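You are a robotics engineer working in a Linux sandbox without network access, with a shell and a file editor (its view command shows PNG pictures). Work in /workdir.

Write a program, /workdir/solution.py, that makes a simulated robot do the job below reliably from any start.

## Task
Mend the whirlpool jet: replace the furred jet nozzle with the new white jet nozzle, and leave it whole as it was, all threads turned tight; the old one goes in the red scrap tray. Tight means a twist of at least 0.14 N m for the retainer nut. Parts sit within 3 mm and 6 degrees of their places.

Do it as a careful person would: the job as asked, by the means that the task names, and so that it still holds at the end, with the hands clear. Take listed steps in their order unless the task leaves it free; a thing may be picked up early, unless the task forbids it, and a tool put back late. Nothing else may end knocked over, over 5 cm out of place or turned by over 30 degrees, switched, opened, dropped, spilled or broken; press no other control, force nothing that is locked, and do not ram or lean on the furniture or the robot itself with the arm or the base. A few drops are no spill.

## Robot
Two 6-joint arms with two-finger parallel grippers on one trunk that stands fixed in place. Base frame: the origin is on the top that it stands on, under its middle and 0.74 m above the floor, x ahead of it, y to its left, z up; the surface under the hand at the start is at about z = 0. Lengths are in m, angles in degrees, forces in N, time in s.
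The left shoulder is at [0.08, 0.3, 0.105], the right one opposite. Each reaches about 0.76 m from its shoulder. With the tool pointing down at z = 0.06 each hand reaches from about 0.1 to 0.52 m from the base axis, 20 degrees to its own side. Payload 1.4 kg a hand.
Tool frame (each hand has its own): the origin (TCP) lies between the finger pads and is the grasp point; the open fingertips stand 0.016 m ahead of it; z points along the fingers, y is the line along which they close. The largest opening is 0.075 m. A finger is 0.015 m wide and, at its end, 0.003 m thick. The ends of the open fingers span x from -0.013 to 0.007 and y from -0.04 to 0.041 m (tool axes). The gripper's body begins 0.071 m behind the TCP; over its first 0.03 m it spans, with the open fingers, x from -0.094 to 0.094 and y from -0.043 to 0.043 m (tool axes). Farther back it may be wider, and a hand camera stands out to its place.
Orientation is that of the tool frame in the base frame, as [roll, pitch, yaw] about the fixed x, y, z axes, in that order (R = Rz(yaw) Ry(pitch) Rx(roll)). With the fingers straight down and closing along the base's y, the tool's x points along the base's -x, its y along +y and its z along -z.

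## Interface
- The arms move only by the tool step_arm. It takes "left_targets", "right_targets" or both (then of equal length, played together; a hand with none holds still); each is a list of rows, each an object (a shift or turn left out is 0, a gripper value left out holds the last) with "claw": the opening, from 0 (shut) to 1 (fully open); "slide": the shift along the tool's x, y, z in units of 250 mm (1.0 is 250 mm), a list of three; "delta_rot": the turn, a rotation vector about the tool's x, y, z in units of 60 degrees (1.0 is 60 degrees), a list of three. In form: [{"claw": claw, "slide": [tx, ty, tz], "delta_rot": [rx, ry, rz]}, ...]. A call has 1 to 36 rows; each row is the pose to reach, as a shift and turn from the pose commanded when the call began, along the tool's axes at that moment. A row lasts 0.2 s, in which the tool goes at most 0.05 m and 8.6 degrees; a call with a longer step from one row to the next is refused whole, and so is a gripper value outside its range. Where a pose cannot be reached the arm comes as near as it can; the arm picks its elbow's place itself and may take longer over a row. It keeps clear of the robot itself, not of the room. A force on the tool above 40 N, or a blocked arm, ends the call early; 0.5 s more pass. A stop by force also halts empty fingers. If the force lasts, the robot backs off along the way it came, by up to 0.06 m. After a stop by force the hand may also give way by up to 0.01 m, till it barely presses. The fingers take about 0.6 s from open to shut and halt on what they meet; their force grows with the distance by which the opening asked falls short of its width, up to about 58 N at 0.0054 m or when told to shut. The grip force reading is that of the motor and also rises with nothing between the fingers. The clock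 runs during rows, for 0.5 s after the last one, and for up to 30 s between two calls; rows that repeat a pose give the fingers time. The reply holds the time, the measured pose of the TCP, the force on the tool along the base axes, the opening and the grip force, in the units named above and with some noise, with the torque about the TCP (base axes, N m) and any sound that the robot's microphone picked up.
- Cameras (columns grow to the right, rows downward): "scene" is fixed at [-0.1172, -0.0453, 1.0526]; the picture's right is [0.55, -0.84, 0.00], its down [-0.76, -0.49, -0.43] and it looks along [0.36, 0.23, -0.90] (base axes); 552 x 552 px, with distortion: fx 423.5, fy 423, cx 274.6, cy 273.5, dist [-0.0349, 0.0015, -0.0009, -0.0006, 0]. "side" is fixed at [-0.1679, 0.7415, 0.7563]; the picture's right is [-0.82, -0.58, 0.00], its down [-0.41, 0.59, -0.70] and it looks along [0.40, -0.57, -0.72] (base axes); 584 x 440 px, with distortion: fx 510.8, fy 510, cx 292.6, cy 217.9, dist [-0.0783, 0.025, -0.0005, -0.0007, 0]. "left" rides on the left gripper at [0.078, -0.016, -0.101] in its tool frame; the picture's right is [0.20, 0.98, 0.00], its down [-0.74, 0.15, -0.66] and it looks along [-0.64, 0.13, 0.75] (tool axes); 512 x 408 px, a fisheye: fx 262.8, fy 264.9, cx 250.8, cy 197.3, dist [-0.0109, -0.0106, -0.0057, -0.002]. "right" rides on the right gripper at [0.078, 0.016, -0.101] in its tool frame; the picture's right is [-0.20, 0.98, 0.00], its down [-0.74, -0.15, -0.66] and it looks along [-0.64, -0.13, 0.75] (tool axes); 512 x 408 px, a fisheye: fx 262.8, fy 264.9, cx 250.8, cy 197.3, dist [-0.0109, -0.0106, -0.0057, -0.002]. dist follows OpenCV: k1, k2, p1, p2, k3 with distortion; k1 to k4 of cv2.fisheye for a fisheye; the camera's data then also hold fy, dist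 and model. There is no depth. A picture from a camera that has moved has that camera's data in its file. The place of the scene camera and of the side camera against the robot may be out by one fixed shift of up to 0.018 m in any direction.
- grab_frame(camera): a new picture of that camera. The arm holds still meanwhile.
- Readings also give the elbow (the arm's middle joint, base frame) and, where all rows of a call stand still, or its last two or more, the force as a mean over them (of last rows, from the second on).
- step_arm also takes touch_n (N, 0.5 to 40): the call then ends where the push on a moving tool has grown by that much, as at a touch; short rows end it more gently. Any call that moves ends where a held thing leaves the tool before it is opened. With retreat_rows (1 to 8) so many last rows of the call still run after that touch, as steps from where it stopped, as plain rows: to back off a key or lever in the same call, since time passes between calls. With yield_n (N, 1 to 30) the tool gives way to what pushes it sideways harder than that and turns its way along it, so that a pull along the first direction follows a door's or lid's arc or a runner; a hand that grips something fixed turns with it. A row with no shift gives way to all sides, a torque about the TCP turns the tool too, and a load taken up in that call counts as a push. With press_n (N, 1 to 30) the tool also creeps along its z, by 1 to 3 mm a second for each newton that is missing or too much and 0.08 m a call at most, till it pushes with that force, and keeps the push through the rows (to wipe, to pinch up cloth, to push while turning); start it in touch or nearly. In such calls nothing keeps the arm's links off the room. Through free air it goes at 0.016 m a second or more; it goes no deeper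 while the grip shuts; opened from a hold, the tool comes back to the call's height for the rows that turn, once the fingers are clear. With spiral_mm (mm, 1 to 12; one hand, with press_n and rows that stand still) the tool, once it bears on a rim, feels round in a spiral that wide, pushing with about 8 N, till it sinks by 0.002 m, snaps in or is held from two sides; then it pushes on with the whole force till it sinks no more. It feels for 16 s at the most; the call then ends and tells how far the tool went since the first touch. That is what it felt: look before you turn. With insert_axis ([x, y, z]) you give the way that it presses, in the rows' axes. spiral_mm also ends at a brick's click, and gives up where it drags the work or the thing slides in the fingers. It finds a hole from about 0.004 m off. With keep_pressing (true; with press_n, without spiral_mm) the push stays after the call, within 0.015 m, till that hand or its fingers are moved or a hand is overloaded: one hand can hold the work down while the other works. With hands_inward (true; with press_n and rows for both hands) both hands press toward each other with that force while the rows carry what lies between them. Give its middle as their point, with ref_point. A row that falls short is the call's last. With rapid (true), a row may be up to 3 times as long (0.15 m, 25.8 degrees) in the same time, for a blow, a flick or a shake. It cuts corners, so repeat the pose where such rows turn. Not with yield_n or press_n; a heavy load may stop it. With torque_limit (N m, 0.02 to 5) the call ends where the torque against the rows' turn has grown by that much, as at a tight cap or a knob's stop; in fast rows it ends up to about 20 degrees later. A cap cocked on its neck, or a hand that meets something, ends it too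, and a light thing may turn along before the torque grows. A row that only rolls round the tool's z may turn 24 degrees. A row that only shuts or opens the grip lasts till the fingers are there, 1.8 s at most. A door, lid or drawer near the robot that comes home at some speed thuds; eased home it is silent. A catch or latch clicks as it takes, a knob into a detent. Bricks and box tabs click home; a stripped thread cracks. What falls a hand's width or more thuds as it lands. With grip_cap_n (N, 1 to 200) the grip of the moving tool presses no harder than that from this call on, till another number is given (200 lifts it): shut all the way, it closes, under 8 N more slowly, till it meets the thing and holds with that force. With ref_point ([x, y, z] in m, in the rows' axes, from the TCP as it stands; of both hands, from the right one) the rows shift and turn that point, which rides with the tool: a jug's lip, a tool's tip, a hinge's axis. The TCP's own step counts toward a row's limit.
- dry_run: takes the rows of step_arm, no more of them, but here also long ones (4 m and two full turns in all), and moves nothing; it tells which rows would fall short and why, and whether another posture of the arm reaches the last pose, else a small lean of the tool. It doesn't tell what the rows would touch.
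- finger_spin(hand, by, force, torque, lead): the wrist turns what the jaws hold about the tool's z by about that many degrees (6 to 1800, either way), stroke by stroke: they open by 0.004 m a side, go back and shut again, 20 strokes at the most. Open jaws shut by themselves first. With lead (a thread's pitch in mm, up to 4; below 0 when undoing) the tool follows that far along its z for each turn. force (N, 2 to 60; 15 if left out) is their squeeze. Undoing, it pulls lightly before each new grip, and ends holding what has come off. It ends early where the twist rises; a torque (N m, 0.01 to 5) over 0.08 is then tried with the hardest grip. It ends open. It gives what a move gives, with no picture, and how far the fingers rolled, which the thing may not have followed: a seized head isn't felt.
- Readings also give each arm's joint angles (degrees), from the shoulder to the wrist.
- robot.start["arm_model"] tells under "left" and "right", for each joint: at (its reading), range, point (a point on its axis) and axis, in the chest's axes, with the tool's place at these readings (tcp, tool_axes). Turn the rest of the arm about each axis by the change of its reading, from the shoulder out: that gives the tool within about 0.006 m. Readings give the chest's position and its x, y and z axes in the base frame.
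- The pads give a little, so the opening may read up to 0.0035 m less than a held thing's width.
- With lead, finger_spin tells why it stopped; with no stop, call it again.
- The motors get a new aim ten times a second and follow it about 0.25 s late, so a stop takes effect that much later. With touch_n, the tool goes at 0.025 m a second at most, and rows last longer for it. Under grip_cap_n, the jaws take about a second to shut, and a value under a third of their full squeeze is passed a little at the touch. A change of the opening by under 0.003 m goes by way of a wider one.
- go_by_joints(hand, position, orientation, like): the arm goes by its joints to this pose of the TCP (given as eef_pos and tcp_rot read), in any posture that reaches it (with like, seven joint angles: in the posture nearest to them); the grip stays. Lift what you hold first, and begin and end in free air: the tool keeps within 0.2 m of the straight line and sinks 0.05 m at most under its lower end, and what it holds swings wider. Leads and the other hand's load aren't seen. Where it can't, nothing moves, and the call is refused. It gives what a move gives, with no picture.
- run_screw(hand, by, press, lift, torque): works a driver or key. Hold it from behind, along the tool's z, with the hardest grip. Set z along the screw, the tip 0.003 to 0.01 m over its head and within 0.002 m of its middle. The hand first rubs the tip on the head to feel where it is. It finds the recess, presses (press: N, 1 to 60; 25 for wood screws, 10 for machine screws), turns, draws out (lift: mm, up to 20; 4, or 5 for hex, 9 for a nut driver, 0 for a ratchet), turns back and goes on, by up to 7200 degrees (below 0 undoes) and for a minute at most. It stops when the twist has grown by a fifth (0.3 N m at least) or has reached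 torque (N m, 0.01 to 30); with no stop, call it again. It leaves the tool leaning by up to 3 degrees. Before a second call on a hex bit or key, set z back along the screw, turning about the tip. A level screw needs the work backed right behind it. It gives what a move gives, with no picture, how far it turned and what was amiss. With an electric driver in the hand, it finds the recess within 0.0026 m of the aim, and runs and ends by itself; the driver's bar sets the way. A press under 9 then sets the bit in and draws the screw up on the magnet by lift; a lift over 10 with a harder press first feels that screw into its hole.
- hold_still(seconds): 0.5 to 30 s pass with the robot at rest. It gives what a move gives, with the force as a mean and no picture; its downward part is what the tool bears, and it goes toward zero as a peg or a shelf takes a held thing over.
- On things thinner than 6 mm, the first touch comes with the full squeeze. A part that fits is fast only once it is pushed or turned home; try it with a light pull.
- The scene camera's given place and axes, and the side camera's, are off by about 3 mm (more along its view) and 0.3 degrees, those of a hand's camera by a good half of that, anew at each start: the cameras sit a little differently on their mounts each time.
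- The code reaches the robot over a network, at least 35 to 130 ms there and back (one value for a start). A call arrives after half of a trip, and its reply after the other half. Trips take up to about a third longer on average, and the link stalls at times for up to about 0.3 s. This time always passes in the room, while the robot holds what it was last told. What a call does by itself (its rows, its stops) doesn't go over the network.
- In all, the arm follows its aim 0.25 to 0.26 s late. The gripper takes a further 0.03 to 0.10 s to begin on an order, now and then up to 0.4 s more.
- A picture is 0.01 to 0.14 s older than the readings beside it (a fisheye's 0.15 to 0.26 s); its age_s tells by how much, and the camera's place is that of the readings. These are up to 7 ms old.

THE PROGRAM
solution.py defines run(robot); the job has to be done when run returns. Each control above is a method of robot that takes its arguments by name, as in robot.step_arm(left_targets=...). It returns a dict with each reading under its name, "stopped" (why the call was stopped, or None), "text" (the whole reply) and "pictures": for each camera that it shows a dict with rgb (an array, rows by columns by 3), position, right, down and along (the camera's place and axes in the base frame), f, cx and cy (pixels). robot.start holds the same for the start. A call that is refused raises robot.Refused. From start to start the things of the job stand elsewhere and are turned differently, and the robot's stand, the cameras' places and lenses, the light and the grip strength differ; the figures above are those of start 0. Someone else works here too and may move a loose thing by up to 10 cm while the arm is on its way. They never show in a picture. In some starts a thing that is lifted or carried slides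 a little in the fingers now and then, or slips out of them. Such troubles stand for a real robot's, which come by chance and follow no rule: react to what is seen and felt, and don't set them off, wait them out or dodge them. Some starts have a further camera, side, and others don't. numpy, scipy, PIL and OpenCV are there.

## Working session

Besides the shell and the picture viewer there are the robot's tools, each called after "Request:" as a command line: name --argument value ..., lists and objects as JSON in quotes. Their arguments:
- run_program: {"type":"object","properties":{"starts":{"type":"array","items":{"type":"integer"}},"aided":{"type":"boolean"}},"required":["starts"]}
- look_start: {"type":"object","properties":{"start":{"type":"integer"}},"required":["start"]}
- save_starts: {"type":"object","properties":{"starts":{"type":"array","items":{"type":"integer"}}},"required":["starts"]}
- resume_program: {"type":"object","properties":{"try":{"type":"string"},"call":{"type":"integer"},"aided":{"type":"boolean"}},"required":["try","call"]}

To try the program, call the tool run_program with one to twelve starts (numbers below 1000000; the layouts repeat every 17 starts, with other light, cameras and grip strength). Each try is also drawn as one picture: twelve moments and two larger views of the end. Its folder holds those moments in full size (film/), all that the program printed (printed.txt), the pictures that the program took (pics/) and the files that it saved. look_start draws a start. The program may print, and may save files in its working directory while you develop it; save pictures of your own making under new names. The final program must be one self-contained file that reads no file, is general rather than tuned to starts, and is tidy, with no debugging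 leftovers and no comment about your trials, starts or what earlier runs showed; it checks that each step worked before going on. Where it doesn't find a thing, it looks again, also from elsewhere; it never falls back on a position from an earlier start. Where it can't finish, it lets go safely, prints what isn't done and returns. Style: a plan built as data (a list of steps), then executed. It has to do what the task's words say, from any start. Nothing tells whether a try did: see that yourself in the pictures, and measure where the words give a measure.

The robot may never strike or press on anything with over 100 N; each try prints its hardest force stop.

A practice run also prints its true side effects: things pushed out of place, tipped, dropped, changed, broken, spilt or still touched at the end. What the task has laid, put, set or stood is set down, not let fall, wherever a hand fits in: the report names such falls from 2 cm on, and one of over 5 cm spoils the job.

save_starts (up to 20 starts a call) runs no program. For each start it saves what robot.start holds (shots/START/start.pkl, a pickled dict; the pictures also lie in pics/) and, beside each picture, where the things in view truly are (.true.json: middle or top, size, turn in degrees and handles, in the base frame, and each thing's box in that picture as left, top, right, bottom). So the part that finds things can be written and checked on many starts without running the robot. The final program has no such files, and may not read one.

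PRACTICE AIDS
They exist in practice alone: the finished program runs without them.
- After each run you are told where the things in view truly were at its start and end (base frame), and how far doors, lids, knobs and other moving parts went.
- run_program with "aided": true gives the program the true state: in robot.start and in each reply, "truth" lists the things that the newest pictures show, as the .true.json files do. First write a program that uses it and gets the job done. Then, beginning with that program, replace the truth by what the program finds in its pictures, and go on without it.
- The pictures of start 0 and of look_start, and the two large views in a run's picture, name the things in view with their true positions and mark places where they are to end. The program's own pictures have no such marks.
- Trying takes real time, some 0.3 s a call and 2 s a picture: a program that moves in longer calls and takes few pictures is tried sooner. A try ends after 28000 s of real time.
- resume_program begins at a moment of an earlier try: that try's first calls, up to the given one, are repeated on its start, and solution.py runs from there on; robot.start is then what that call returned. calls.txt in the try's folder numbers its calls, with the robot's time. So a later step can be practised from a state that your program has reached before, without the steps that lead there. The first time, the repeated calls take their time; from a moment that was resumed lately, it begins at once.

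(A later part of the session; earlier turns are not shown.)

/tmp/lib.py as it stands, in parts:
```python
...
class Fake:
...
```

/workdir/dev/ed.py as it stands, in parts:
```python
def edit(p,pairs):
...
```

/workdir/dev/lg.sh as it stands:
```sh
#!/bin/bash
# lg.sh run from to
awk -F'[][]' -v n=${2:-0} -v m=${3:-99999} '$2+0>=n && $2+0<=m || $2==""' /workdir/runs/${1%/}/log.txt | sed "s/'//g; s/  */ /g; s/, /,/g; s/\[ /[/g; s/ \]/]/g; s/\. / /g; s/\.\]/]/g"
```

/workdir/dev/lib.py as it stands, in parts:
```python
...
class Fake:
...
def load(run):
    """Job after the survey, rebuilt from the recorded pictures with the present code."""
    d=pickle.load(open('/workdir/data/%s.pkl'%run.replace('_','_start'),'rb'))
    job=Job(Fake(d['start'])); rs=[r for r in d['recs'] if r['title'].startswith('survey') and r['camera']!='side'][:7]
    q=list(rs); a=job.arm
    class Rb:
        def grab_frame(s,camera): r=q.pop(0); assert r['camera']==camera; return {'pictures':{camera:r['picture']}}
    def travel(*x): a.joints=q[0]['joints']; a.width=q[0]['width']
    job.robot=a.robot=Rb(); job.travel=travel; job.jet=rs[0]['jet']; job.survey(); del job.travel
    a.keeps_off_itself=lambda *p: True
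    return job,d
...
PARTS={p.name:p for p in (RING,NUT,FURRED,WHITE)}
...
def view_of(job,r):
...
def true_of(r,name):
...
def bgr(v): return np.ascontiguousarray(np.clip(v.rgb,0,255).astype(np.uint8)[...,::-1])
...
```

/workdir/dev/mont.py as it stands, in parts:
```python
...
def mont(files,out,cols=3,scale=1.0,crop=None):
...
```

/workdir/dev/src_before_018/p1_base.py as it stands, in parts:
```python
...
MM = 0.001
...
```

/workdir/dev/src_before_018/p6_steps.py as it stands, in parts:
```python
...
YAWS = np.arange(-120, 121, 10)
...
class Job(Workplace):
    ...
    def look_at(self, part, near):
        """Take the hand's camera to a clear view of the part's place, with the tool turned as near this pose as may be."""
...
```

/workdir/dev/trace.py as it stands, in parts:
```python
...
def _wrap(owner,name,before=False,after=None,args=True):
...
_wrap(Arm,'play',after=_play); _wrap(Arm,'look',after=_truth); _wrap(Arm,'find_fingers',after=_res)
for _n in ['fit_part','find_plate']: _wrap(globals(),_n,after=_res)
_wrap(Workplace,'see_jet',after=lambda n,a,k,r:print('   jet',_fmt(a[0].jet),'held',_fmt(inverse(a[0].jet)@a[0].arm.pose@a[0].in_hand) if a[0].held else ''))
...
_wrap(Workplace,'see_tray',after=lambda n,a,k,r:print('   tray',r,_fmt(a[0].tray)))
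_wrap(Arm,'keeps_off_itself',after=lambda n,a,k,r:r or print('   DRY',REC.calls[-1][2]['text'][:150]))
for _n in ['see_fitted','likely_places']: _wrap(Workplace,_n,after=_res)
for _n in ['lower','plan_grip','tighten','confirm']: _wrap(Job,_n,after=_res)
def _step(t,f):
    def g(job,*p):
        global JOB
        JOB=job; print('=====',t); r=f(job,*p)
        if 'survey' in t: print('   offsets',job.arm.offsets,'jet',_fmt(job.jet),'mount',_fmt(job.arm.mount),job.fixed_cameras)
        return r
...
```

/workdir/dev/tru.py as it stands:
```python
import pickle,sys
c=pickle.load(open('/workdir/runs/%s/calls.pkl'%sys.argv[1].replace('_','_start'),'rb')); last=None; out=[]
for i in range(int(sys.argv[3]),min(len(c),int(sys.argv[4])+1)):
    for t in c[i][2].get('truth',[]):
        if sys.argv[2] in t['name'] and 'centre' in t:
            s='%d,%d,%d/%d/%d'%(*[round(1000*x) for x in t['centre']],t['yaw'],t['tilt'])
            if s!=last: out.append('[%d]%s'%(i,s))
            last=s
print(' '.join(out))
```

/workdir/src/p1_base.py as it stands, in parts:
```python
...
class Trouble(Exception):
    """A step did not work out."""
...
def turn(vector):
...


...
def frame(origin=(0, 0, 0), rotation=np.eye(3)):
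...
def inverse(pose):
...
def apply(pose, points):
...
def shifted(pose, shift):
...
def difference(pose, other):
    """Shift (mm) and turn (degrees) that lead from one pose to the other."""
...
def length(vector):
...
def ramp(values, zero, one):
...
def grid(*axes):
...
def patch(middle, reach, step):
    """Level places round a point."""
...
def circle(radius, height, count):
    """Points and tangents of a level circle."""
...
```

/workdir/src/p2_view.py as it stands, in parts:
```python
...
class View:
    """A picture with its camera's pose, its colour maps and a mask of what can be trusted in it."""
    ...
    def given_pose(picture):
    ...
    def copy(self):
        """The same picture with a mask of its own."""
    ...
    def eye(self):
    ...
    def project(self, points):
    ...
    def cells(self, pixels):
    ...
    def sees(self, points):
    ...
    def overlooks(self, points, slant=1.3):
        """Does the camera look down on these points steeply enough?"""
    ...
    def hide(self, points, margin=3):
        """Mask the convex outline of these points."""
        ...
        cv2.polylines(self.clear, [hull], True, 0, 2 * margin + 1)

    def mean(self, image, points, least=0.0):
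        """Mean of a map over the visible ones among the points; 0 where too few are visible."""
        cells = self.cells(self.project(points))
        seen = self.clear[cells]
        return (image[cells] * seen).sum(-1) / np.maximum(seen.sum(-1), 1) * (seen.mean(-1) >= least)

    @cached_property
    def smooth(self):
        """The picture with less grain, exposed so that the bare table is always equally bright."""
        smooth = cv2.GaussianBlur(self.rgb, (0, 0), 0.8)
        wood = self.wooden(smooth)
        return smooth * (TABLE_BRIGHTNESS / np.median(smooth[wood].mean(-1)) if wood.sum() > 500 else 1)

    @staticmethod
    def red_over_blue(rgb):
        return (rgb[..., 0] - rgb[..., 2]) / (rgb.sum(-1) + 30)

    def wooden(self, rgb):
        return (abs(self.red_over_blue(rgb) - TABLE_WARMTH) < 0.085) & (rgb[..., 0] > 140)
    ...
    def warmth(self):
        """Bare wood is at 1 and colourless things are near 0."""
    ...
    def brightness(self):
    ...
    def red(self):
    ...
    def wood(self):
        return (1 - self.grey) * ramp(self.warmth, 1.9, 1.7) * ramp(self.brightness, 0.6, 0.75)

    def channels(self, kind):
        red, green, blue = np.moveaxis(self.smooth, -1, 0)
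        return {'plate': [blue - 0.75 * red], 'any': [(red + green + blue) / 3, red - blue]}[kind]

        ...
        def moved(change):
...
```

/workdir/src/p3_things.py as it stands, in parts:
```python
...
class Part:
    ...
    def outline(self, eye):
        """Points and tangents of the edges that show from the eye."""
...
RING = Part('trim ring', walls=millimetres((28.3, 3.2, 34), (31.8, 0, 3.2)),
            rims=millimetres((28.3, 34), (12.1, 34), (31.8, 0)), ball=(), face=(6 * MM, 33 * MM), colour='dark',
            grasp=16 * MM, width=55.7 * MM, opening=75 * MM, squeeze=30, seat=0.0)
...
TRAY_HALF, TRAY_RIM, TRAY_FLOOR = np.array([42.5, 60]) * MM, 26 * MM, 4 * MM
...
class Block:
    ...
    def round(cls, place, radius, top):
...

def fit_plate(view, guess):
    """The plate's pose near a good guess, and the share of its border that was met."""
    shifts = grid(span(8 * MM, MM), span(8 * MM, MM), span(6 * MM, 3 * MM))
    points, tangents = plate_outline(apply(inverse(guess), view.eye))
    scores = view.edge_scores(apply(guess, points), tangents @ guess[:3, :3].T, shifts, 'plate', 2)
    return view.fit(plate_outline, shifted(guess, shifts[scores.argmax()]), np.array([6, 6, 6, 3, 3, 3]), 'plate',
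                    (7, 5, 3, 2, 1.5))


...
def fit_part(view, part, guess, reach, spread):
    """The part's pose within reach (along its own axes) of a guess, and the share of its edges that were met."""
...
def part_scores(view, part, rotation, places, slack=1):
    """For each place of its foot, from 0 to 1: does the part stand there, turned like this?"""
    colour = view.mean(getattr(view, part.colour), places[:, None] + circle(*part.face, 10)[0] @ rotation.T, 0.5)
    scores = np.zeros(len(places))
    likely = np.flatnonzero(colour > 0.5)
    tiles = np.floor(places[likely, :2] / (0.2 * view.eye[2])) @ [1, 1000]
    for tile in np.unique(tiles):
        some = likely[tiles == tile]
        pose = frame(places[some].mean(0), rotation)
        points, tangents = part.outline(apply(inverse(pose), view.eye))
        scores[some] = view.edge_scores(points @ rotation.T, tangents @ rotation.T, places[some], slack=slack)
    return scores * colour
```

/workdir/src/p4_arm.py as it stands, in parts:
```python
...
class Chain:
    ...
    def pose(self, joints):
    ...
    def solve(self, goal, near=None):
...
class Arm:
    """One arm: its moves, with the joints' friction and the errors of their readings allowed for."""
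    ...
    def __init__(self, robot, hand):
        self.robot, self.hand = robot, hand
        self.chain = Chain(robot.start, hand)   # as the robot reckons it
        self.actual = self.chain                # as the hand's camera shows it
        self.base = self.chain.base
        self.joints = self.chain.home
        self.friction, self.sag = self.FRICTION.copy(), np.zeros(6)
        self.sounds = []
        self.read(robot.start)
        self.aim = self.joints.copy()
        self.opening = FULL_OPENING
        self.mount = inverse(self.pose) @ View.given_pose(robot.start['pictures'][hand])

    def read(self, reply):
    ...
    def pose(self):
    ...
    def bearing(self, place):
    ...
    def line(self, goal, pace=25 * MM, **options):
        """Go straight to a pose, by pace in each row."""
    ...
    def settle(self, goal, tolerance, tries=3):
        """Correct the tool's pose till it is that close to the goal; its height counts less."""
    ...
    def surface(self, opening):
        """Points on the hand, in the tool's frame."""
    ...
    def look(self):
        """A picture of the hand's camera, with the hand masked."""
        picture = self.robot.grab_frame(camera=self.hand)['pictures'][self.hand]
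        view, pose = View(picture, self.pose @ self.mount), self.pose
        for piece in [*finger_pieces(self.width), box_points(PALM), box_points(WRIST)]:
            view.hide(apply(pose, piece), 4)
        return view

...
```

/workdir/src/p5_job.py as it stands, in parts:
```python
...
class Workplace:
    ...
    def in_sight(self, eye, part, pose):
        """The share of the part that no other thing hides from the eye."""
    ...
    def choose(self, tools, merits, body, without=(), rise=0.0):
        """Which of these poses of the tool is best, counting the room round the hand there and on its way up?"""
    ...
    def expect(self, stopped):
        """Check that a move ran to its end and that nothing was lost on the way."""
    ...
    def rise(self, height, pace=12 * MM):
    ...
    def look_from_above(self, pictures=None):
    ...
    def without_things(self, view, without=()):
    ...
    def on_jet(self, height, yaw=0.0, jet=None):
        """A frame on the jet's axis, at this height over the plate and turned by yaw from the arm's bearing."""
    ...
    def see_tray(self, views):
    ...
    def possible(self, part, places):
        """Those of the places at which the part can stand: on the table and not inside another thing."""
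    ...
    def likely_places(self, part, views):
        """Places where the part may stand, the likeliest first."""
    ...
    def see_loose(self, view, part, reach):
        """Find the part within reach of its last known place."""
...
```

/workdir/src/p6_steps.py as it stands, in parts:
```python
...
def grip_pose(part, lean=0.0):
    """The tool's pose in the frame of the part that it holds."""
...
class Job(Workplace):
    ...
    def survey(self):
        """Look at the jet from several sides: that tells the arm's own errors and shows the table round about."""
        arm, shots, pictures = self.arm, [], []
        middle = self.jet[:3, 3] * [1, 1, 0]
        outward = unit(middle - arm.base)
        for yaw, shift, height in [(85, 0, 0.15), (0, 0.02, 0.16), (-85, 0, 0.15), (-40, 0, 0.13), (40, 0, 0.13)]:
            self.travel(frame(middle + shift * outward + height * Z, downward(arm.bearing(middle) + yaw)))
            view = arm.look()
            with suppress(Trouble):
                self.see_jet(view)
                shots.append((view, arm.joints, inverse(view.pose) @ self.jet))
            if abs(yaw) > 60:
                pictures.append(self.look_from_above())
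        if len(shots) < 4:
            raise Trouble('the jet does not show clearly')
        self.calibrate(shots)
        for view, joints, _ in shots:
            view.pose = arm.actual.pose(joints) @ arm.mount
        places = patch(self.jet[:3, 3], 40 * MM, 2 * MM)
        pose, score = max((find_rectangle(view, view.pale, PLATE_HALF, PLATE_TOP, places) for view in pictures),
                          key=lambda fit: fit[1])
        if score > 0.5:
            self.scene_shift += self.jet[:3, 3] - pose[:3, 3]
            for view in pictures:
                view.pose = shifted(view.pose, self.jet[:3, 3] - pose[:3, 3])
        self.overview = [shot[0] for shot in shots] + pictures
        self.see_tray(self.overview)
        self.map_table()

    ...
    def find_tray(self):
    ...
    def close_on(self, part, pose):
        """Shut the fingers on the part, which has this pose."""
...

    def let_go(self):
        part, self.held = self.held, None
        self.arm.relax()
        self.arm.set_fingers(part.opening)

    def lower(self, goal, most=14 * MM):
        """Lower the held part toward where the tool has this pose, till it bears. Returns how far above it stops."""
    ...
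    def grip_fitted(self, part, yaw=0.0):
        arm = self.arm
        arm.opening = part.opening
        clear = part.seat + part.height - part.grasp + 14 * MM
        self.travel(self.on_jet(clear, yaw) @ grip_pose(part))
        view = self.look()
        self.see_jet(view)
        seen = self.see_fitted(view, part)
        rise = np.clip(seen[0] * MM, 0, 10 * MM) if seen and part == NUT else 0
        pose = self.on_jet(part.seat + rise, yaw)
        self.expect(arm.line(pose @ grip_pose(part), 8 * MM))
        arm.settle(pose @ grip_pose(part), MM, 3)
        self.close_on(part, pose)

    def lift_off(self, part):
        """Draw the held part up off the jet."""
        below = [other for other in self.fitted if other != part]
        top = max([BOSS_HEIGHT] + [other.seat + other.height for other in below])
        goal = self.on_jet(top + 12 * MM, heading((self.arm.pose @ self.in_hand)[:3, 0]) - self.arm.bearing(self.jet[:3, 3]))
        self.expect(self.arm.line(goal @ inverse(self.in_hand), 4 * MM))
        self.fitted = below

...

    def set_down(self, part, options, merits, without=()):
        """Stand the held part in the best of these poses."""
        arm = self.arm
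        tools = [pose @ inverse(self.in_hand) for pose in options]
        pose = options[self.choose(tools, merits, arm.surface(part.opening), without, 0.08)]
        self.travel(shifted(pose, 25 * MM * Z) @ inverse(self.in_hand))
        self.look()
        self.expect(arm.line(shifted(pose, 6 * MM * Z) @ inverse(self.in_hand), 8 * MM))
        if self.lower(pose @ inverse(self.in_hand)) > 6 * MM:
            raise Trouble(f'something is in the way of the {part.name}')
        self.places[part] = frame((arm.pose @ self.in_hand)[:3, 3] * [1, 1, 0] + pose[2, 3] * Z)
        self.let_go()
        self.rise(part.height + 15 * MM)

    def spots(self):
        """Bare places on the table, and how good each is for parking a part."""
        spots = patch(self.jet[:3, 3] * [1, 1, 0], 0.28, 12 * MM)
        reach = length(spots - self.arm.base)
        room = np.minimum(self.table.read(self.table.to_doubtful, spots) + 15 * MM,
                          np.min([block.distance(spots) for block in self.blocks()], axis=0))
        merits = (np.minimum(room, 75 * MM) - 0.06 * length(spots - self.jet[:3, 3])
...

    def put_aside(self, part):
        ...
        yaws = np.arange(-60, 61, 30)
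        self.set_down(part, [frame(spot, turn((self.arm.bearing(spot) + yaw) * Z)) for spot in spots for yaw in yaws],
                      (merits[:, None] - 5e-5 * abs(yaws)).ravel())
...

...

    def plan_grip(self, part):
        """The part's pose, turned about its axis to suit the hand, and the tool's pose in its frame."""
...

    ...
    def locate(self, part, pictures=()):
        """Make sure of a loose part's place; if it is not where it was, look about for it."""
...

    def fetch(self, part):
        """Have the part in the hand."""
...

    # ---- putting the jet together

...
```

View /workdir/v/a.png

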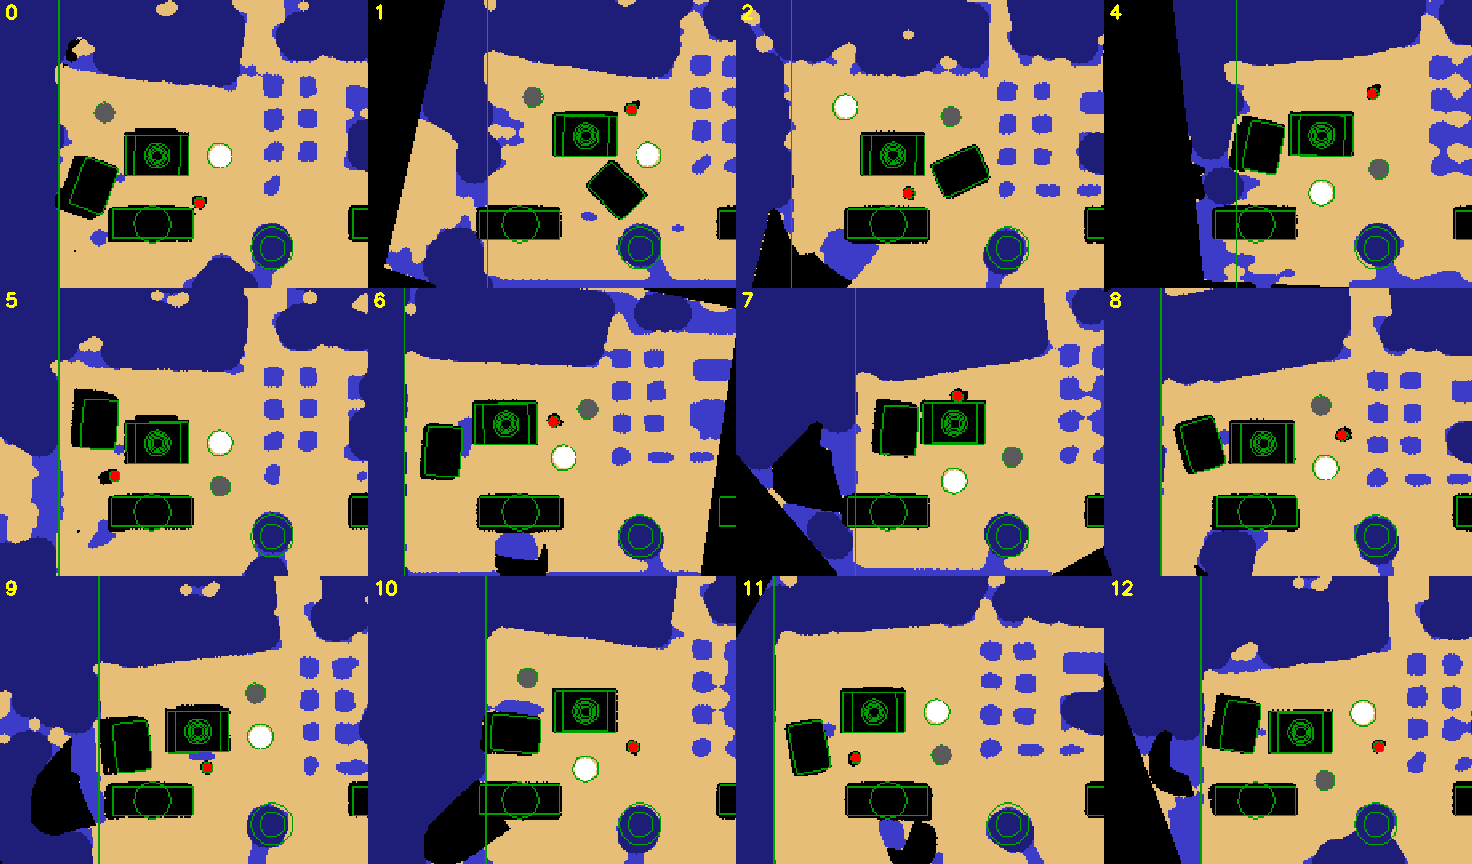

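```bash
cd /workdir; cat > /tmp/t8.py <<'E'
exec(open('/workdir/dev/lib.py').read())
for k in [1,2,4,5,10]:
    job,d=load('013_%d'%k); jy=job.jet[1,3]
    print(k)
    for v in job.overview:
        v=job.without_things(v); out=[]
        for lo,hi in ((0.1,0.16),(0.18,0.24),(0.26,0.30),(0.3,0.4)):
            P=grid(np.arange(0.03,0.33,0.004),np.arange(jy+lo,jy+hi,0.004),[0.]); P=P[v.sees(P)&v.overlooks(P,1.5)]
            if len(P)<100: out.append(' '*20); continue
            c=v.cells(v.project(P)); s=v.smooth[c]; hue=(s[:,1]-s[:,2])/(s[:,0]-s[:,2]+1)
            ref=v.smooth[v.wooden(v.smooth)]; h0=np.median((ref[:,1]-ref[:,2])/(ref[:,0]-ref[:,2]+1))
            out.append('b%.2f w%.2f h%+.2f   '%(np.median(v.brightness[c]),np.median(v.warmth[c]),np.median(hue)-h0))
        if any(o.strip() for o in out): print('   ','fish ' if v.lens.get('model')=='fisheye' else 'scene',*out)
E
python3 /tmp/t8.py
```

```text
1
    fish  b1.08 w0.88 h+0.02    b1.17 w0.68 h+0.07    b0.58 w0.90 h-0.20                        
    fish  b1.06 w0.88 h+0.02    b1.19 w0.54 h+0.13                                             
    fish  b1.04 w0.89 h+0.03                                                                  
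    fish  b1.03 w0.92 h+0.01    b1.19 w0.62 h+0.07    b0.79 w0.40 h-0.24    b0.88 w0.24 h-0.34   
    scene b1.08 w0.94 h+0.02                         b0.50 w0.78 h-0.14    b0.72 w0.79 h-0.12   
    scene                      b1.21 w0.69 h+0.03    b0.55 w0.76 h-0.14    b0.75 w0.79 h-0.12   
2
    fish  b1.03 w1.01 h+0.00    b1.10 w0.88 h+0.00    b0.61 w0.80 h-0.14                        
    fish  b0.99 w1.16 h+0.00    b1.16 w0.90 h+0.01    b0.75 w0.71 h-0.11    b0.83 w0.62 h-0.12   
    fish  b1.07 w1.00 h+0.01                                                                  
    fish  b1.07 w1.06 h+0.01    b1.16 w0.77 h+0.08                                             
    fish  b1.03 w1.02 h+0.00    b1.10 w0.90 h+0.01    b0.46 w1.03 h-0.14                        
    scene b1.07 w0.91 h+0.01    b1.08 w0.87 h+0.01                         b0.60 w0.70 h-0.17   
    scene                      b1.14 w0.74 h+0.02    b0.60 w0.87 h-0.18    b0.55 w0.94 h-0.18   
4
    fish  b1.18 w0.73 h+0.05    b1.26 w0.58 h+0.04    b0.79 w0.48 h-0.10                        
    fish  b1.13 w0.83 h+0.05                                                                  
    fish  b1.28 w0.68 h+0.05    b1.36 w0.54 h+0.02    b1.48 w0.02 h-0.16    b1.54 w0.00 h-0.27   
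    scene b1.24 w0.70 h+0.08                         b0.77 w0.48 h-0.06                        
    scene b1.23 w0.71 h+0.08                         b0.78 w0.47 h-0.06    b0.05 w0.18 h-0.06   
5
    fish  b0.95 w1.07 h-0.03    b1.11 w0.87 h+0.01    b0.88 w0.53 h-0.06                        
    fish  b0.88 w1.14 h-0.04    b1.17 w0.81 h+0.05    b0.83 w0.60 h-0.06    b0.94 w0.53 h-0.05   
    fish  b0.96 w0.97 h-0.02    b1.12 w0.85 h+0.02    b0.67 w0.69 h-0.09                        
    scene                      b0.22 w0.53 h-0.09    b0.65 w0.78 h-0.12    b0.68 w0.78 h-0.11   
    scene                      b1.11 w0.85 h+0.02    b0.55 w0.76 h-0.11    b0.68 w0.77 h-0.11   
10
    fish  b0.86 w1.13 h-0.05    b0.95 w1.01 h-0.02                                             
    fish  b0.72 w1.24 h-0.08    b0.74 w1.30 h-0.20                                             
    fish  b0.85 w1.14 h-0.04                                                                  
    fish  b0.68 w1.23 h-0.08    b0.56 w2.38 h-0.41    b0.49 w0.57 h-0.06    b0.52 w0.55 h-0.06   
    scene b0.90 w1.13 h-0.04                         b0.41 w0.78 h-0.11    b0.41 w0.85 h-0.11   
    scene                      b0.93 w1.06 h-0.03    b0.41 w0.83 h-0.11    b0.42 w0.86 h-0.11   
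```

```bash
cd /workdir; python3 - <<'E'
exec(open('/workdir/dev/ed.py').read())
edit('src/p2_view.py',[("        return (1 - self.grey) * ramp(self.warmth, 1.9, 1.7) * ramp(self.brightness, 0.6, 0.75)\n",
"        \"\"\"Glare makes the table brighter and less warm in like measure.\"\"\"\n        return ramp(self.warmth * self.brightness, 0.55, 0.7) * ramp(self.warmth, 1.9, 1.7) * ramp(self.brightness, 0.6, 0.75)\n")])
edit('src/p6_steps.py',[("        arm, shots, pictures = self.arm, [], []\n","        arm, shots, pictures = self.arm, [], self.overview[-1:]\n")])
edit('dev/lib.py',[("    job.robot=a.robot=Rb();","    job.overview=[job.look_from_above(d['start']['pictures'])]; job.robot=a.robot=Rb();")])
E
python3 /tmp/t1.py | cut -c1-170; cat > /tmp/t9.py <<'E'
exec(open('/workdir/dev/lib.py').read())
import collections
S=collections.defaultdict(list)
for k in [0,1,2,5,6,8,9,10,11,12]:
    job,d=load('013_%d'%k)
    for r in d['recs'][8::2]:
        if r['camera']=='side': continue
        job.fitted=[PARTS[n] for n in r['fitted']]
        v=view_of(job,r)
        for name,part in PARTS.items():
            t=true_of(r,name)
            job.places={PARTS[n]:frame(np.array(true_of(r,n)['centre'])*[1,1,0]) for n in PARTS if true_of(r,n) and true_of(r,n)['centre'][2]<0.03 and r['held']!=n}
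            if part not in job.places or t['tilt']>5: continue
            foot=job.places[part][:3,3].copy()
            vis=v.sees(foot+part.hull).mean()>0.95 and v.overlooks(foot,1.2) and job.in_sight(v.eye,part,frame(foot))>0.9
            L=job.likely_places(part,[v]); rank=[i for i,p in enumerate(L) if length(p-foot)<0.015]
            if vis: S[name,r['camera'],'rank'].append(rank[0] if rank else -1)
            S[name,r['camera'],'false'].append(len(L)-len(rank))
            if r['camera']=='left':
                ok=job.see_loose(v,part,0.13); err=length((job.places[part][:3,3]-foot)[:2])
                res='miss' if not ok else 'ok' if err<0.012 else 'WRONG'
                S[name,'loose',vis].append(res)
                if res=='WRONG' or (vis and res=='miss' and v.eye[2]<0.24): print(k,r['i'],name,vis,res,'%.0f'%(err*1000),end='; ')
print()
for key in sorted(S,key=str): print(key,dict(collections.Counter(S[key])))
E
timeout 560 python3 /tmp/t9.py
```

```text
0 off [ 0.    0.29  0.51 -1.12 -0.88  2.01] jet err [1.83 0.82] scene [-1.  1.  0.] wall-jet 0.249 white [[-0.0, 4.0]] 2.6s
1 off [-0.    0.52  0.33 -1.16 -0.29 -0.02] jet err [ 1.11 -0.99] scene [ 7.71 -5.14  0.  ] wall-jet 0.243 white [[1.0, -3.0], [-424.0, 342.0]] 2.2s
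2 off [-0.   -0.07  1.52  0.55 -1.19  2.74] jet err [2.38 0.99] scene [ 2. -9.  0.] wall-jet 0.249 white [[-1.0, 2.0], [5.0, -405.0]] 2.6s
4 off [-0.    0.22  0.37 -0.06 -0.24  0.49] jet err [ 2.56 -0.55] scene [-3.  5.  0.] wall-jet 0.239 white [[1.0, -3.0], [-189.0, -150.0]] 2.4s
5 off [ 0.    0.2  -0.45  0.11 -0.27 -0.24] jet err [ 2.53 -0.03] scene [-1.    5.12 -0.  ] wall-jet 0.249 white [[3.0, 2.0], [258.0, -315.0], [-115.0, -558.0], [290.0, 8
6 off [-0.    0.12  0.34  2.13  1.16 -2.21] jet err [ 0.73 -1.06] scene [  2. -16.   0.] wall-jet 0.243 white [[6.0, -14.0], [-172.0, 11.0], [198.0, -156.0]] 2.4s
7 off [-0.    0.04  1.39  0.27  0.1  -2.3 ] jet err [ 2.31 -1.68] scene [10.  -2.5  0. ] wall-jet 0.243 white [[4.0, -2.0], [-239.0, -92.0]] 1.9s
8 off [-0.   -0.12 -1.02 -4.63  1.39  1.73] jet err [ 1.93 -3.61] scene [ 4.2 -2.9 -0. ] wall-jet 0.245 white [[1.0, -4.0], [173.0, -32.0]] 1.7s
9 off [ 0.   -0.22 -0.48 -2.25  0.55  3.41] jet err [ 1.8  -1.17] scene [  6.6 -13.2  -0. ] wall-jet 0.249 white [[4.0, -2.0], [-81.0, -77.0], [9.0, 270.0], [54.0, 270.0]
10 off [ 0.   -0.04  0.64  3.68  0.42  0.59] jet err [2.3  0.32] scene [ 6.45  1.55 -0.  ] wall-jet 0.247 white [[-0.0, -1.0], [-80.0, 22.0], [-643.0, 187.0]] 1.7s
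11 off [-0.   -0.04  0.02 -0.31  2.22  1.41] jet err [ 0.36 -1.21] scene [ 6.63 -1.79 -0.  ] wall-jet 0.243 white [[-0.0, -1.0], [305.0, -278.0], [275.0, -231.0]] 2.2s
12 off [-0.    0.22  0.76  7.07 -1.2   1.9 ] jet err [-0.23  1.3 ] scene [ 2.18 -3.82 -0.  ] wall-jet 0.245 white [[-4.0, 1.0], [241.0, 341.0]] 2.1s
1 111 white nozzle False WRONG 23; 1 236 trim ring True miss 0; 1 267 trim ring True miss 0; 1 332 furred nozzle False WRONG 116; 2 120 trim ring True miss 0; 2 132 trim ring True miss 0; 2 173 trim ring True miss 0; 2 179 trim ring True miss 0; 2 187 trim ring True miss 0; 2 195 trim ring True miss 0; 5 110 trim ring False WRONG 118; 6 299 trim ring True WRONG 49; 8 111 trim ring False WRONG 99; 8 124 trim ring True miss 0; 8 148 furred nozzle False WRONG 97; 8 158 trim ring True miss 0; 8 166 trim ring True miss 0; 8 220 furred nozzle True miss 0; 11 193 furred nozzle True miss 0; 
('furred nozzle', 'left', 'false') {0: 142, 2: 6, 1: 6, 3: 1}
('furred nozzle', 'left', 'rank') {-1: 20, 0: 33, 1: 1}
('furred nozzle', 'loose', np.False_) {'miss': 94, 'ok': 5, 'WRONG': 2}
('furred nozzle', 'loose', np.True_) {'ok': 50, 'miss': 4}
('furred nozzle', 'scene', 'false') {1: 3, 3: 13, 0: 9, 2: 23}
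('furred nozzle', 'scene', 'rank') {0: 28, -1: 2, 2: 2}
('retainer nut', 'left', 'false') {0: 60, 1: 7}
('retainer nut', 'left', 'rank') {0: 16, -1: 7}
('retainer nut', 'loose', np.False_) {'miss': 32, 'ok': 12}
('retainer nut', 'loose', np.True_) {'ok': 23}
('retainer nut', 'scene', 'false') {2: 9}
('retainer nut', 'scene', 'rank') {0: 8}
('trim ring', 'left', 'false') {0: 184, 1: 7}
('trim ring', 'left', 'rank') {-1: 23, 0: 56}
('trim ring', 'loose', np.False_) {'miss': 86, 'ok': 24, 'WRONG': 2}
('trim ring', 'loose', np.True_) {'ok': 64, 'miss': 14, 'WRONG': 1}
('trim ring', 'scene', 'false') {0: 10, 1: 28, 2: 10}
('trim ring', 'scene', 'rank') {0: 30, -1: 2}
('white nozzle', 'left', 'false') {0: 79, 1: 3}
('white nozzle', 'left', 'rank') {0: 26, -1: 1}
('white nozzle', 'loose', np.False_) {'miss': 46, 'ok': 8, 'WRONG': 1}
('white nozzle', 'loose', np.True_) {'ok': 27}
('white nozzle', 'scene', 'false') {1: 8, 2: 1}
('white nozzle', 'scene', 'rank') {0: 1}
```

```bash
cd /workdir; cat > /tmp/t10.py <<'E'
exec(open('/workdir/dev/lib.py').read())
ims=[]
for k,cases in [(1,[(236,'trim ring'),(332,'furred nozzle')]),(2,[(120,'trim ring')]),(5,[(110,'trim ring')]),(6,[(299,'trim ring')]),(8,[(111,'trim ring'),(124,'trim ring'),(148,'furred nozzle')])]:
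    job,d=load('013_%d'%k)
    for i,name in cases:
        r=next(r for r in d['recs'] if r['i']==i); part=PARTS[name]; job.fitted=[PARTS[n] for n in r['fitted']]; v=view_of(job,r)
        job.places={PARTS[n]:frame(np.array(true_of(r,n)['centre'])*[1,1,0]) for n in PARTS if true_of(r,n) and true_of(r,n)['centre'][2]<0.03 and r['held']!=n}
        im=bgr(v); foot=job.places[part][:3,3].copy()
        P=job.possible(part,patch(foot,0.13,1.5*MM)); s=part_scores(v,part,np.eye(3),P,2); pose,sh=fit_part(v,part,frame(P[s.argmax()]),(3*MM,)*3,(4,4,2.5,1,1))
        for ps,c in ((frame(foot),(0,255,0)),(pose,(255,0,255))):
            for q in v.project(apply(ps,part.outline(apply(inverse(ps),v.eye))[0])): cv2.circle(im,tuple(np.rint(q).astype(int)),0,c,-1)
        cv2.putText(im,'%d:%d s%.2f sh%.2f'%(k,i,s.max(),sh),(5,18),0,0.6,(0,255,255),2); ims.append(im[:300])
mont(ims,'/workdir/v/a.png',3,1.0)
E
python3 /tmp/t10.py
```

```text
(no output)
```

View /workdir/v/a.png

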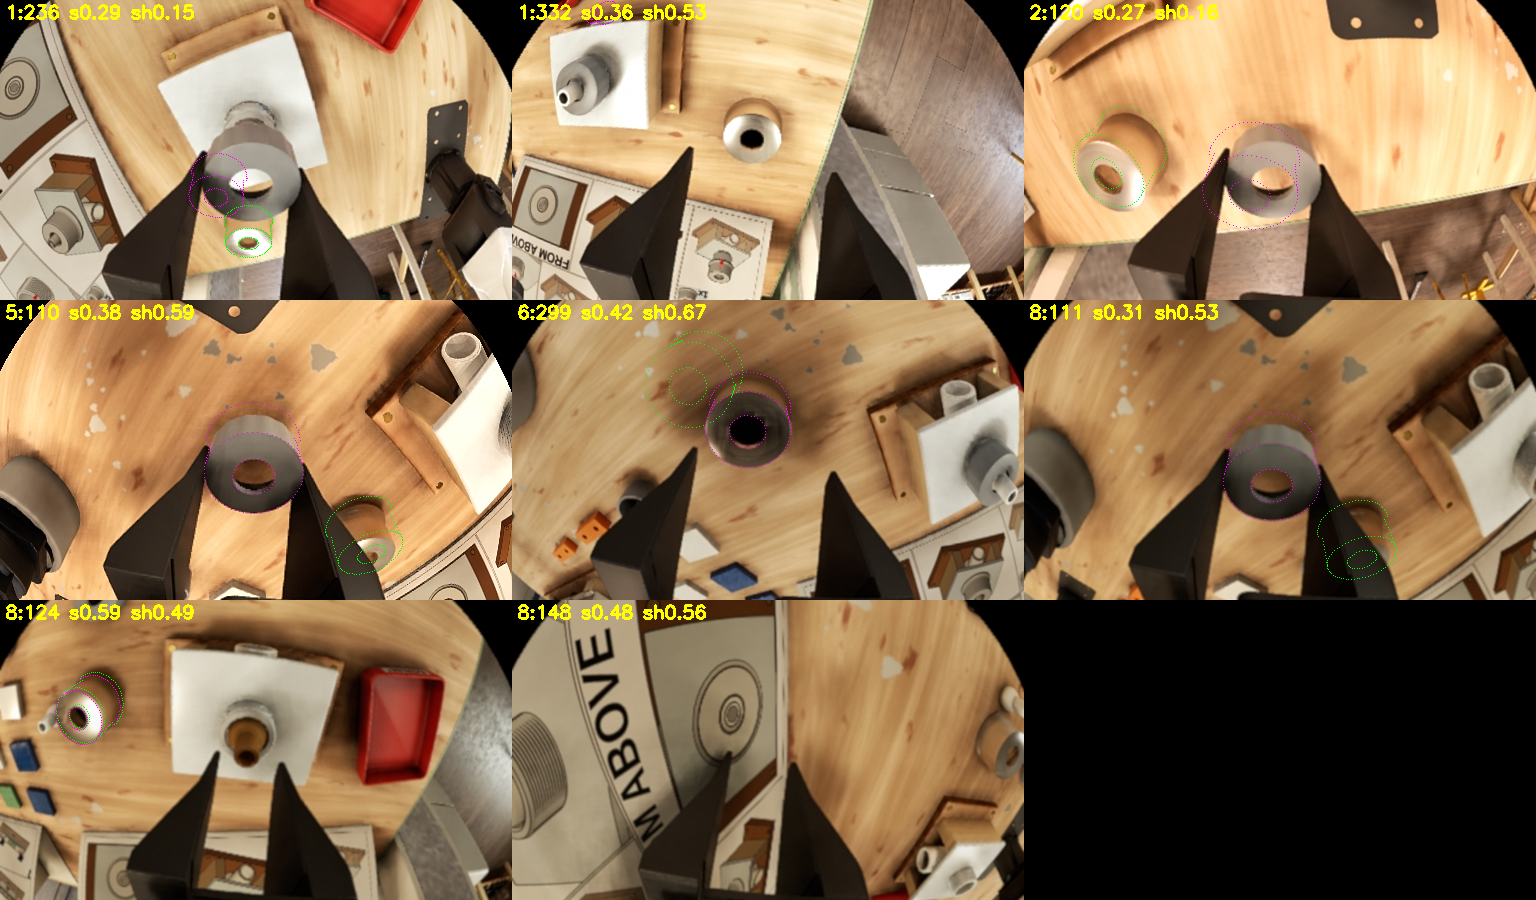

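```bash
cd /workdir; dev/lg.sh 013_start6 296 299 | cut -c1-330; cat > /tmp/t11.py <<'E'
exec(open('/workdir/dev/lib.py').read())
D=[];C=[]
for k in [0,1,2,5,6,8,9,10,11,12]:
    job,d=load('013_%d'%k); a=job.arm; m0=inverse(a.chain.pose(Arm(Fake(d['start']),'left').joints))@View.given_pose(d['start']['pictures']['left'])
    for r in d['recs']:
        if r['camera']!='left': continue
        e=difference(a.chain.pose(r['joints']),View.given_pose(r['picture'])@inverse(m0)); D.append([k,r['i'],*e])
        t=true_of(r,'trim ring')
        if t and r['held'] is None and t['centre'][2]<0.03:
            v=view_of(job,r); foot=np.array(t['centre'])*[1,1,0]
            if v.sees(foot+RING.hull).mean()>0.95 and v.overlooks(foot,1.2) and job.in_sight(v.eye,RING,frame(foot))>0.9:
                C.append((1-v.mean(v.wood,foot+circle(20*MM,34*MM,10)[0]),v.mean(v.dark,foot+circle(6*MM,33*MM,10)[0])))
D=np.array(D); print(np.percentile(abs(D[:,2:]),[50,90,99],axis=0)); print(D[np.argsort(-length(D[:,2:5]))[:4]]); print(np.percentile(C,[0,5,25,50],axis=0))
print({k:v for k,v in r['picture'].items() if k!='rgb'})
E
python3 /tmp/t11.py
```

```text
[296] mv t475 n2 <[268.1 340.9 129.8] z[-0.4 0.4] y151> lag [-0 -0.5 -0.9 0.9 -0 -0] F [-2.2 -0.5 -3] Tz 0.00 w 74.9 
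[297] mv t477 n9 <[184.7 185.7 130.6] z[-0.6 -0.3] y137> lag [0.3 -0.6 0.7 0.4 -0.2 1.2] F [4.3 -2.2 2.9] Tz -0.08 w 74.9 
[298] mv t478 n3 <[188.7 187.1 84.6] z[-0 0.6] y138> lag [0.1 0.3 1.1 -0.8 0.4 0.6] F [0.6 -0.2 2.9] Tz -0.05 w 74.9 
[299] look W[280 337 83]/172/0 N[280 337 74]/-34/0 R[143 161 17]/-146/0 F[213 487 22]/-47/0
[299] confirm (trim ring) -> False
[[0.29 0.4  0.16 0.05 0.06 0.04]
 [0.81 1.16 0.42 0.15 0.17 0.12]
 [1.38 1.86 0.78 0.27 0.27 0.29]]
[[  1.   121.    -0.77  -2.09  -0.12  -0.28   0.1   -0.09]
 [  9.   193.    -1.97  -1.02  -0.17  -0.18   0.25   0.06]
 [  8.   111.     0.59  -2.06  -0.37  -0.23  -0.03  -0.03]
 [  0.   377.    -2.02   0.6   -0.43   0.14   0.29   0.01]]
[[0.3  0.01]
 [0.53 0.59]
 [0.83 0.84]
 [1.   1.  ]]
{'position': array([ 0.48, -0.06,  0.27]), 'right': array([-0.96, -0.1 , -0.26]), 'down': array([-0.22,  0.87,  0.45]), 'along': array([ 0.18,  0.49, -0.85]), 'f': 262.8, 'cx': 250.8, 'cy': 197.3, 'fy': 264.9, 'dist': array([-0.01, -0.01, -0.01, -0.  ]), 'model': 'fisheye', 'age_s': 0.19}
```

```bash
cd /workdir; python3 dev/tru.py 013_6 "trim" 30 400; dev/lg.sh 013_start6 299 312 | cut -c1-200 | head -30; python3 - <<'E'
import pickle,glob,numpy as np
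for f in sorted(glob.glob('/workdir/runs/013_*/calls.pkl')):
    c=pickle.load(open(f,'rb')); last={}; tcp=None
    for i,(n,k,o) in enumerate(c):
        if 'left_eef_pos' in o: tcp=np.array(o['left_eef_pos']); w=o['left_grip_width']
        for t in o.get('truth',[]):
            if 'centre' in t and 'tile' not in t['name'] and 'spacer' not in t['name']:
                p=np.array(t['centre']); q=last.get(t['name'])
                if q is not None and np.linalg.norm(p-q[0])>0.01 and p[2]<0.03 and q[0][2]<0.03: print(f[14:26],t['name'],q[1],q[0],'->',i,p,'tcp',tcp,w)
                last[t['name']]=(p,i)
E
```

```text
[30]281,337,131/-90/0 [32]195,185,128/-142/1 [33]194,185,43/-144/0 [34]194,184,43/-144/0 [35]199,184,24/-143/1 [36]197,183,18/-143/2 [37]197,183,18/-143/1 [39]196,183,17/-144/0 [298]163,169,18/-144/1 [299]143,161,17/-146/0 [300]125,153,17/-147/0
[299] look W[280 337 83]/172/0 N[280 337 74]/-34/0 R[143 161 17]/-146/0 F[213 487 22]/-47/0
[299] confirm (trim ring) -> False
[301] mv t480 n5 <[188.9 186.8 160.1] z[0.3 0.5] y139> lag [-0.1 1 -1 0.8 -0.1 -0.2] F [-2.9 3.1 -4.3] Tz -0.04 w 74.9 
[302] mv t482 n4 <[239.5 136.1 153.8] z[-0.6 0.6] y138> lag [-0.1 -0.4 -1.1 0 -0.8 -0.6] F [-4.1 4.9 -3.4] Tz 0.02 w 74.9 
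[303] look W[280 337 83]/172/0 N[280 337 74]/-34/0 R[125 153 17]/-147/0 F[213 487 22]/-47/0
[305] likely_places (trim ring) -> (([442.6 50 0],0.292))
[306] mv t484 n2 <[237.8 139.1 161] z[-1 1] y138> lag [0.2 0.6 -1 -0 -0.1 -0] F [-4.3 3.9 -4.2] Tz -0.04 w 74.9 
[307] mv t486 n7 <[114 64.1 159.5] z[0 -0.2] y104> lag [0.4 -1 1.1 -0.4 -0.3 -0.5] F [2 -5.8 4.1] Tz 0.03 w 74.9 
[308] look W[280 337 83]/172/0 N[280 337 74]/-34/0 R[125 153 17]/-147/0 F[213 487 22]/-47/0
[310] likely_places (trim ring) -> (([127.6 152.5 0],0.498),([442.6 50 0],0.441),([360.1 50 0],0.327))
[311] plan_grip (trim ring) -> (<[127.6 152.5 0] z[0 0] y-65>,<[0 0 26] z[0 0] y180>)
013_start0/c chrome trim ring 328 [0.202 0.135 0.017] -> 329 [0.152 0.147 0.017] tcp [0.2134 0.1333 0.153 ] 0.0749
013_start11/ white jet nozzle 130 [0.165 0.381 0.018] -> 131 [0.112 0.417 0.018] tcp [0.1682 0.3789 0.096 ] 0.0316
013_start12/ retainer nut 167 [0.349 0.212 0.025] -> 168 [0.355 0.211 0.017] tcp [0.3576 0.2008 0.0287] 0.0482
013_start6/c chrome trim ring 297 [0.196 0.183 0.017] -> 298 [0.163 0.169 0.018] tcp [0.1934 0.1763 0.0832] 0.0749
013_start6/c chrome trim ring 298 [0.163 0.169 0.018] -> 299 [0.143 0.161 0.017] tcp [0.1934 0.1763 0.0832] 0.0749
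013_start6/c chrome trim ring 299 [0.143 0.161 0.017] -> 300 [0.125 0.153 0.017] tcp [0.1934 0.1763 0.0832] 0.0749
```

```bash
cd /workdir; python3 - <<'E'
exec(open('/workdir/dev/ed.py').read())
edit('src/p2_view.py',[(("    @cached_property\n    def dark","    @cached_property\n    def red("),""),
("    def channels(self",'''    @cached_property
    def foreign(self):
        return 1 - self.wood

    def channels(self''')])
edit('src/p3_things.py',[("face=(6 * MM, 33 * MM), colour='dark',","face=(20 * MM, 34 * MM), colour='foreign',"),
("    likely = np.flatnonzero(colour > 0.5)\n","    colour = ramp(colour, 0.2, 0.7)\n    likely = np.flatnonzero(colour > 0.3)\n")])
edit('src/p4_arm.py',[
("        self.mount = inverse(self.pose) @ View.given_pose(robot.start['pictures'][hand])\n","        self.mount = self.given_mount = inverse(self.pose) @ View.given_pose(robot.start['pictures'][hand])\n"),
("        view, pose = View(picture, self.pose @ self.mount), self.pose\n","        self.joints = self.chain.solve(View.given_pose(picture) @ inverse(self.given_mount), self.joints)\n        view, pose = View(picture, self.pose @ self.mount), self.pose\n"),
])
edit('src/p6_steps.py',[
(("    def set_down(self","    def spots"),'''    def hover(self, part, options, merits, without=()):
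        """Hold the part over the best of these poses. Returns that pose and a picture."""
        tools = [pose @ inverse(self.in_hand) for pose in options]
        pose = options[self.choose(tools, merits, self.arm.surface(part.opening), without, 0.08)]
        self.travel(shifted(pose, 32 * MM * Z) @ inverse(self.in_hand))
        return pose, self.look()

    def set_down(self, part, pose):
        """Stand the held part in the pose below it. Returns a picture of it there."""
        arm = self.arm
        self.expect(arm.line(shifted(pose, 6 * MM * Z) @ inverse(self.in_hand), 8 * MM))
        if self.lower(pose @ inverse(self.in_hand)) > 6 * MM:
            raise Trouble(f'something is in the way of the {part.name}')
        self.places[part] = frame((arm.pose @ self.in_hand)[:3, 3] * [1, 1, 0] + pose[2, 3] * Z)
        self.let_go()
        self.rise(part.height + 15 * MM)
        view = self.look()
        if self.see_loose(view, part, 15 * MM):
            return view
        self.locate(part)
        return self.look()

'''),
(("        self.set_down(part, [frame(spot","    def plan_grip"),'''        options = [frame(spot, turn((self.arm.bearing(spot) + yaw) * Z)) for spot in spots for yaw in yaws]
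        self.set_down(part, self.hover(part, options, (merits[:, None] - 5e-5 * abs(yaws)).ravel())[0])

    def scrap(self, part):
        self.fetch(part)
        ways = grid(YAWS, [0, -20, 20])
        for _ in range(4):
            self.find_tray()
            if not self.see_tray([self.look_at(self.tray[:3, 3], (0.12, 0.15)), self.look_from_above()]):
                self.tray = None
                continue
            places = apply(self.tray, ways[:, 1:] * MM * Y) * [1, 1, 0] + TRAY_FLOOR * Z
            options = [frame(place, turn((self.arm.bearing(place) + yaw) * Z)) for place, yaw in zip(places, ways[:, 0])]
            pose, view = self.hover(part, options, -abs(ways) @ [5e-5, 1e-4], ['tray'])
            if in_tray(view, pose[:3, 3]):
                break
        else:
            raise Trouble('the tray does not show clearly')
        if not in_tray(self.set_down(part, pose), self.places[part][:3, 3]):
            raise Trouble(f'the {part.name} is not in the tray')

'''),
(("    def fetch(self","    # ---- putting the jet"),'''    def approach(self, part):
        """Take the open fingers to just over the part, after it if it is moved. Returns its pose and the grip."""
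        arm = self.arm
        for _ in range(4):
            self.locate(part)
            pose, grip = self.plan_grip(part)
            over = (part.height - part.grasp + 16 * MM) * Z
            arm.opening = part.opening
            self.travel(shifted(pose @ grip, over), 15 * MM)
            view = self.look()
            if self.see_loose(view, part, 10 * MM) or self.in_sight(view.eye, part, pose) < 0.7:
                if length(self.places[part][:2, 3] - pose[:2, 3]) < 6 * MM:
                    pose = frame(self.places[part][:3, 3], pose[:3, :3])
                    arm.settle(shifted(pose @ grip, over), 2 * MM, 2)
                    return pose, grip
        raise Trouble(f'the {part.name} does not stay in its place')

    def fetch(self, part):
        """Have the part in the hand."""
        if self.held != part:
            self.grasp(part, *self.approach(part))
            del self.places[part]
            self.rise(30 * MM, 8 * MM)

'''),
("    def let_go(self):",'''    def grasp(self, part, pose, grip):
        """Lower the open fingers round the part and shut them."""
        self.expect(self.arm.line(pose @ grip, 6 * MM))
        if difference(pose @ grip, self.arm.pose)[2] > 6:
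            raise Trouble(f'the fingers do not get round the {part.name}')
        self.arm.settle(pose @ grip, MM)
        self.close_on(part, pose)

    def let_go(self):'''),
(("        pose = self.on_jet(part.seat + rise, yaw)\n","    def lift_off"),"        self.grasp(part, self.on_jet(part.seat + rise, yaw), grip_pose(part))\n\n"),
])
edit('src/p3_things.py',[("def fit_plate(",'''def in_tray(view, place):
    """Does red show all round this place?"""
    return view.mean(view.red, place + circle(24 * MM, 0, 24)[0], 0.25) > 0.7


def fit_plate(''')])
edit('dev/trace.py',[("_wrap(Arm,'keeps_off_itself',after=lambda n,a,k,r:r or print('   DRY',REC.calls[-1][2]['text'][:150]))","_wrap(Arm,'keeps_off_itself',after=lambda n,a,k,r:r or print('   DRY',REC.calls[-1][2]['text'][:90]))"),
("['fit_part','find_plate']","['fit_part','find_plate','in_tray']"),
("['lower','plan_grip','tighten','confirm']","['lower','plan_grip','tighten','confirm','sits']"),
("job.arm.offsets,'jet'","job.arm.chain.home-job.arm.actual.home,'jet'"),("job.fixed_cameras)","job.scene_shift*1000,'wall',job.walls[0].pose[1,3]-1)")])
edit('/tmp/t9.py'.replace('/tmp','../tmp'),[("        v=view_of(job,r)\n","        v=view_of(job,r)\n        if r['held'] and r['camera']=='left': v.hide(apply(job.arm.pose@r['in_hand'],PARTS[r['held']].hull),6)\n"),
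("            L=job.likely","            if name=='furred nozzle' and r['camera']=='left' and v.eye[2]<0.22 and v.sees(foot+part.hull).mean()>0.7: S['in_tray',].append(round(float(v.mean(v.red, foot + circle(24 * MM, 4*MM, 24)[0], 0.25)),1))\n            L=job.likely")])
E
timeout 570 python3 /tmp/t9.py
```

```text
1 332 furred nozzle False WRONG 116; 2 120 trim ring True miss 0; 2 213 trim ring True miss 0; 6 299 trim ring True WRONG 50; 8 124 trim ring True miss 0; 8 148 furred nozzle False WRONG 60; 8 158 trim ring True miss 0; 8 166 trim ring True miss 0; 8 226 furred nozzle True miss 0; 12 413 trim ring False WRONG 134; 
('furred nozzle', 'left', 'false') {0: 141, 2: 4, 1: 8, 3: 2}
('furred nozzle', 'left', 'rank') {0: 33, -1: 15, 1: 2}
('furred nozzle', 'loose', np.False_) {'miss': 95, 'ok': 8, 'WRONG': 2}
('furred nozzle', 'loose', np.True_) {'ok': 48, 'miss': 2}
('furred nozzle', 'scene', 'false') {2: 26, 3: 12, 0: 3, 1: 7}
('furred nozzle', 'scene', 'rank') {0: 28, 1: 1, 2: 2, -1: 1}
('in_tray',) {0.8: 4, 0.4: 2, 0.7: 1, 0.0: 1, 0.6: 2, 0.5: 1, 0.3: 2, 0.9: 8, 0.2: 1}
('retainer nut', 'left', 'false') {0: 58, 1: 8, 2: 1}
('retainer nut', 'left', 'rank') {0: 16, -1: 7}
('retainer nut', 'loose', np.False_) {'miss': 32, 'ok': 12}
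('retainer nut', 'loose', np.True_) {'ok': 23}
('retainer nut', 'scene', 'false') {2: 9}
('retainer nut', 'scene', 'rank') {0: 8}
('trim ring', 'left', 'false') {0: 185, 1: 6}
('trim ring', 'left', 'rank') {-1: 22, 0: 53}
('trim ring', 'loose', np.False_) {'miss': 85, 'ok': 30, 'WRONG': 1}
('trim ring', 'loose', np.True_) {'ok': 64, 'miss': 10, 'WRONG': 1}
('trim ring', 'scene', 'false') {2: 39, 0: 2, 1: 3, 3: 4}
('trim ring', 'scene', 'rank') {0: 30, -1: 2}
('white nozzle', 'left', 'false') {0: 73, 1: 7, 2: 2}
('white nozzle', 'left', 'rank') {0: 26, -1: 1}
('white nozzle', 'loose', np.False_) {'miss': 48, 'ok': 7}
('white nozzle', 'loose', np.True_) {'ok': 27}
('white nozzle', 'scene', 'false') {2: 6, 3: 2, 1: 1}
('white nozzle', 'scene', 'rank') {0: 1}
```

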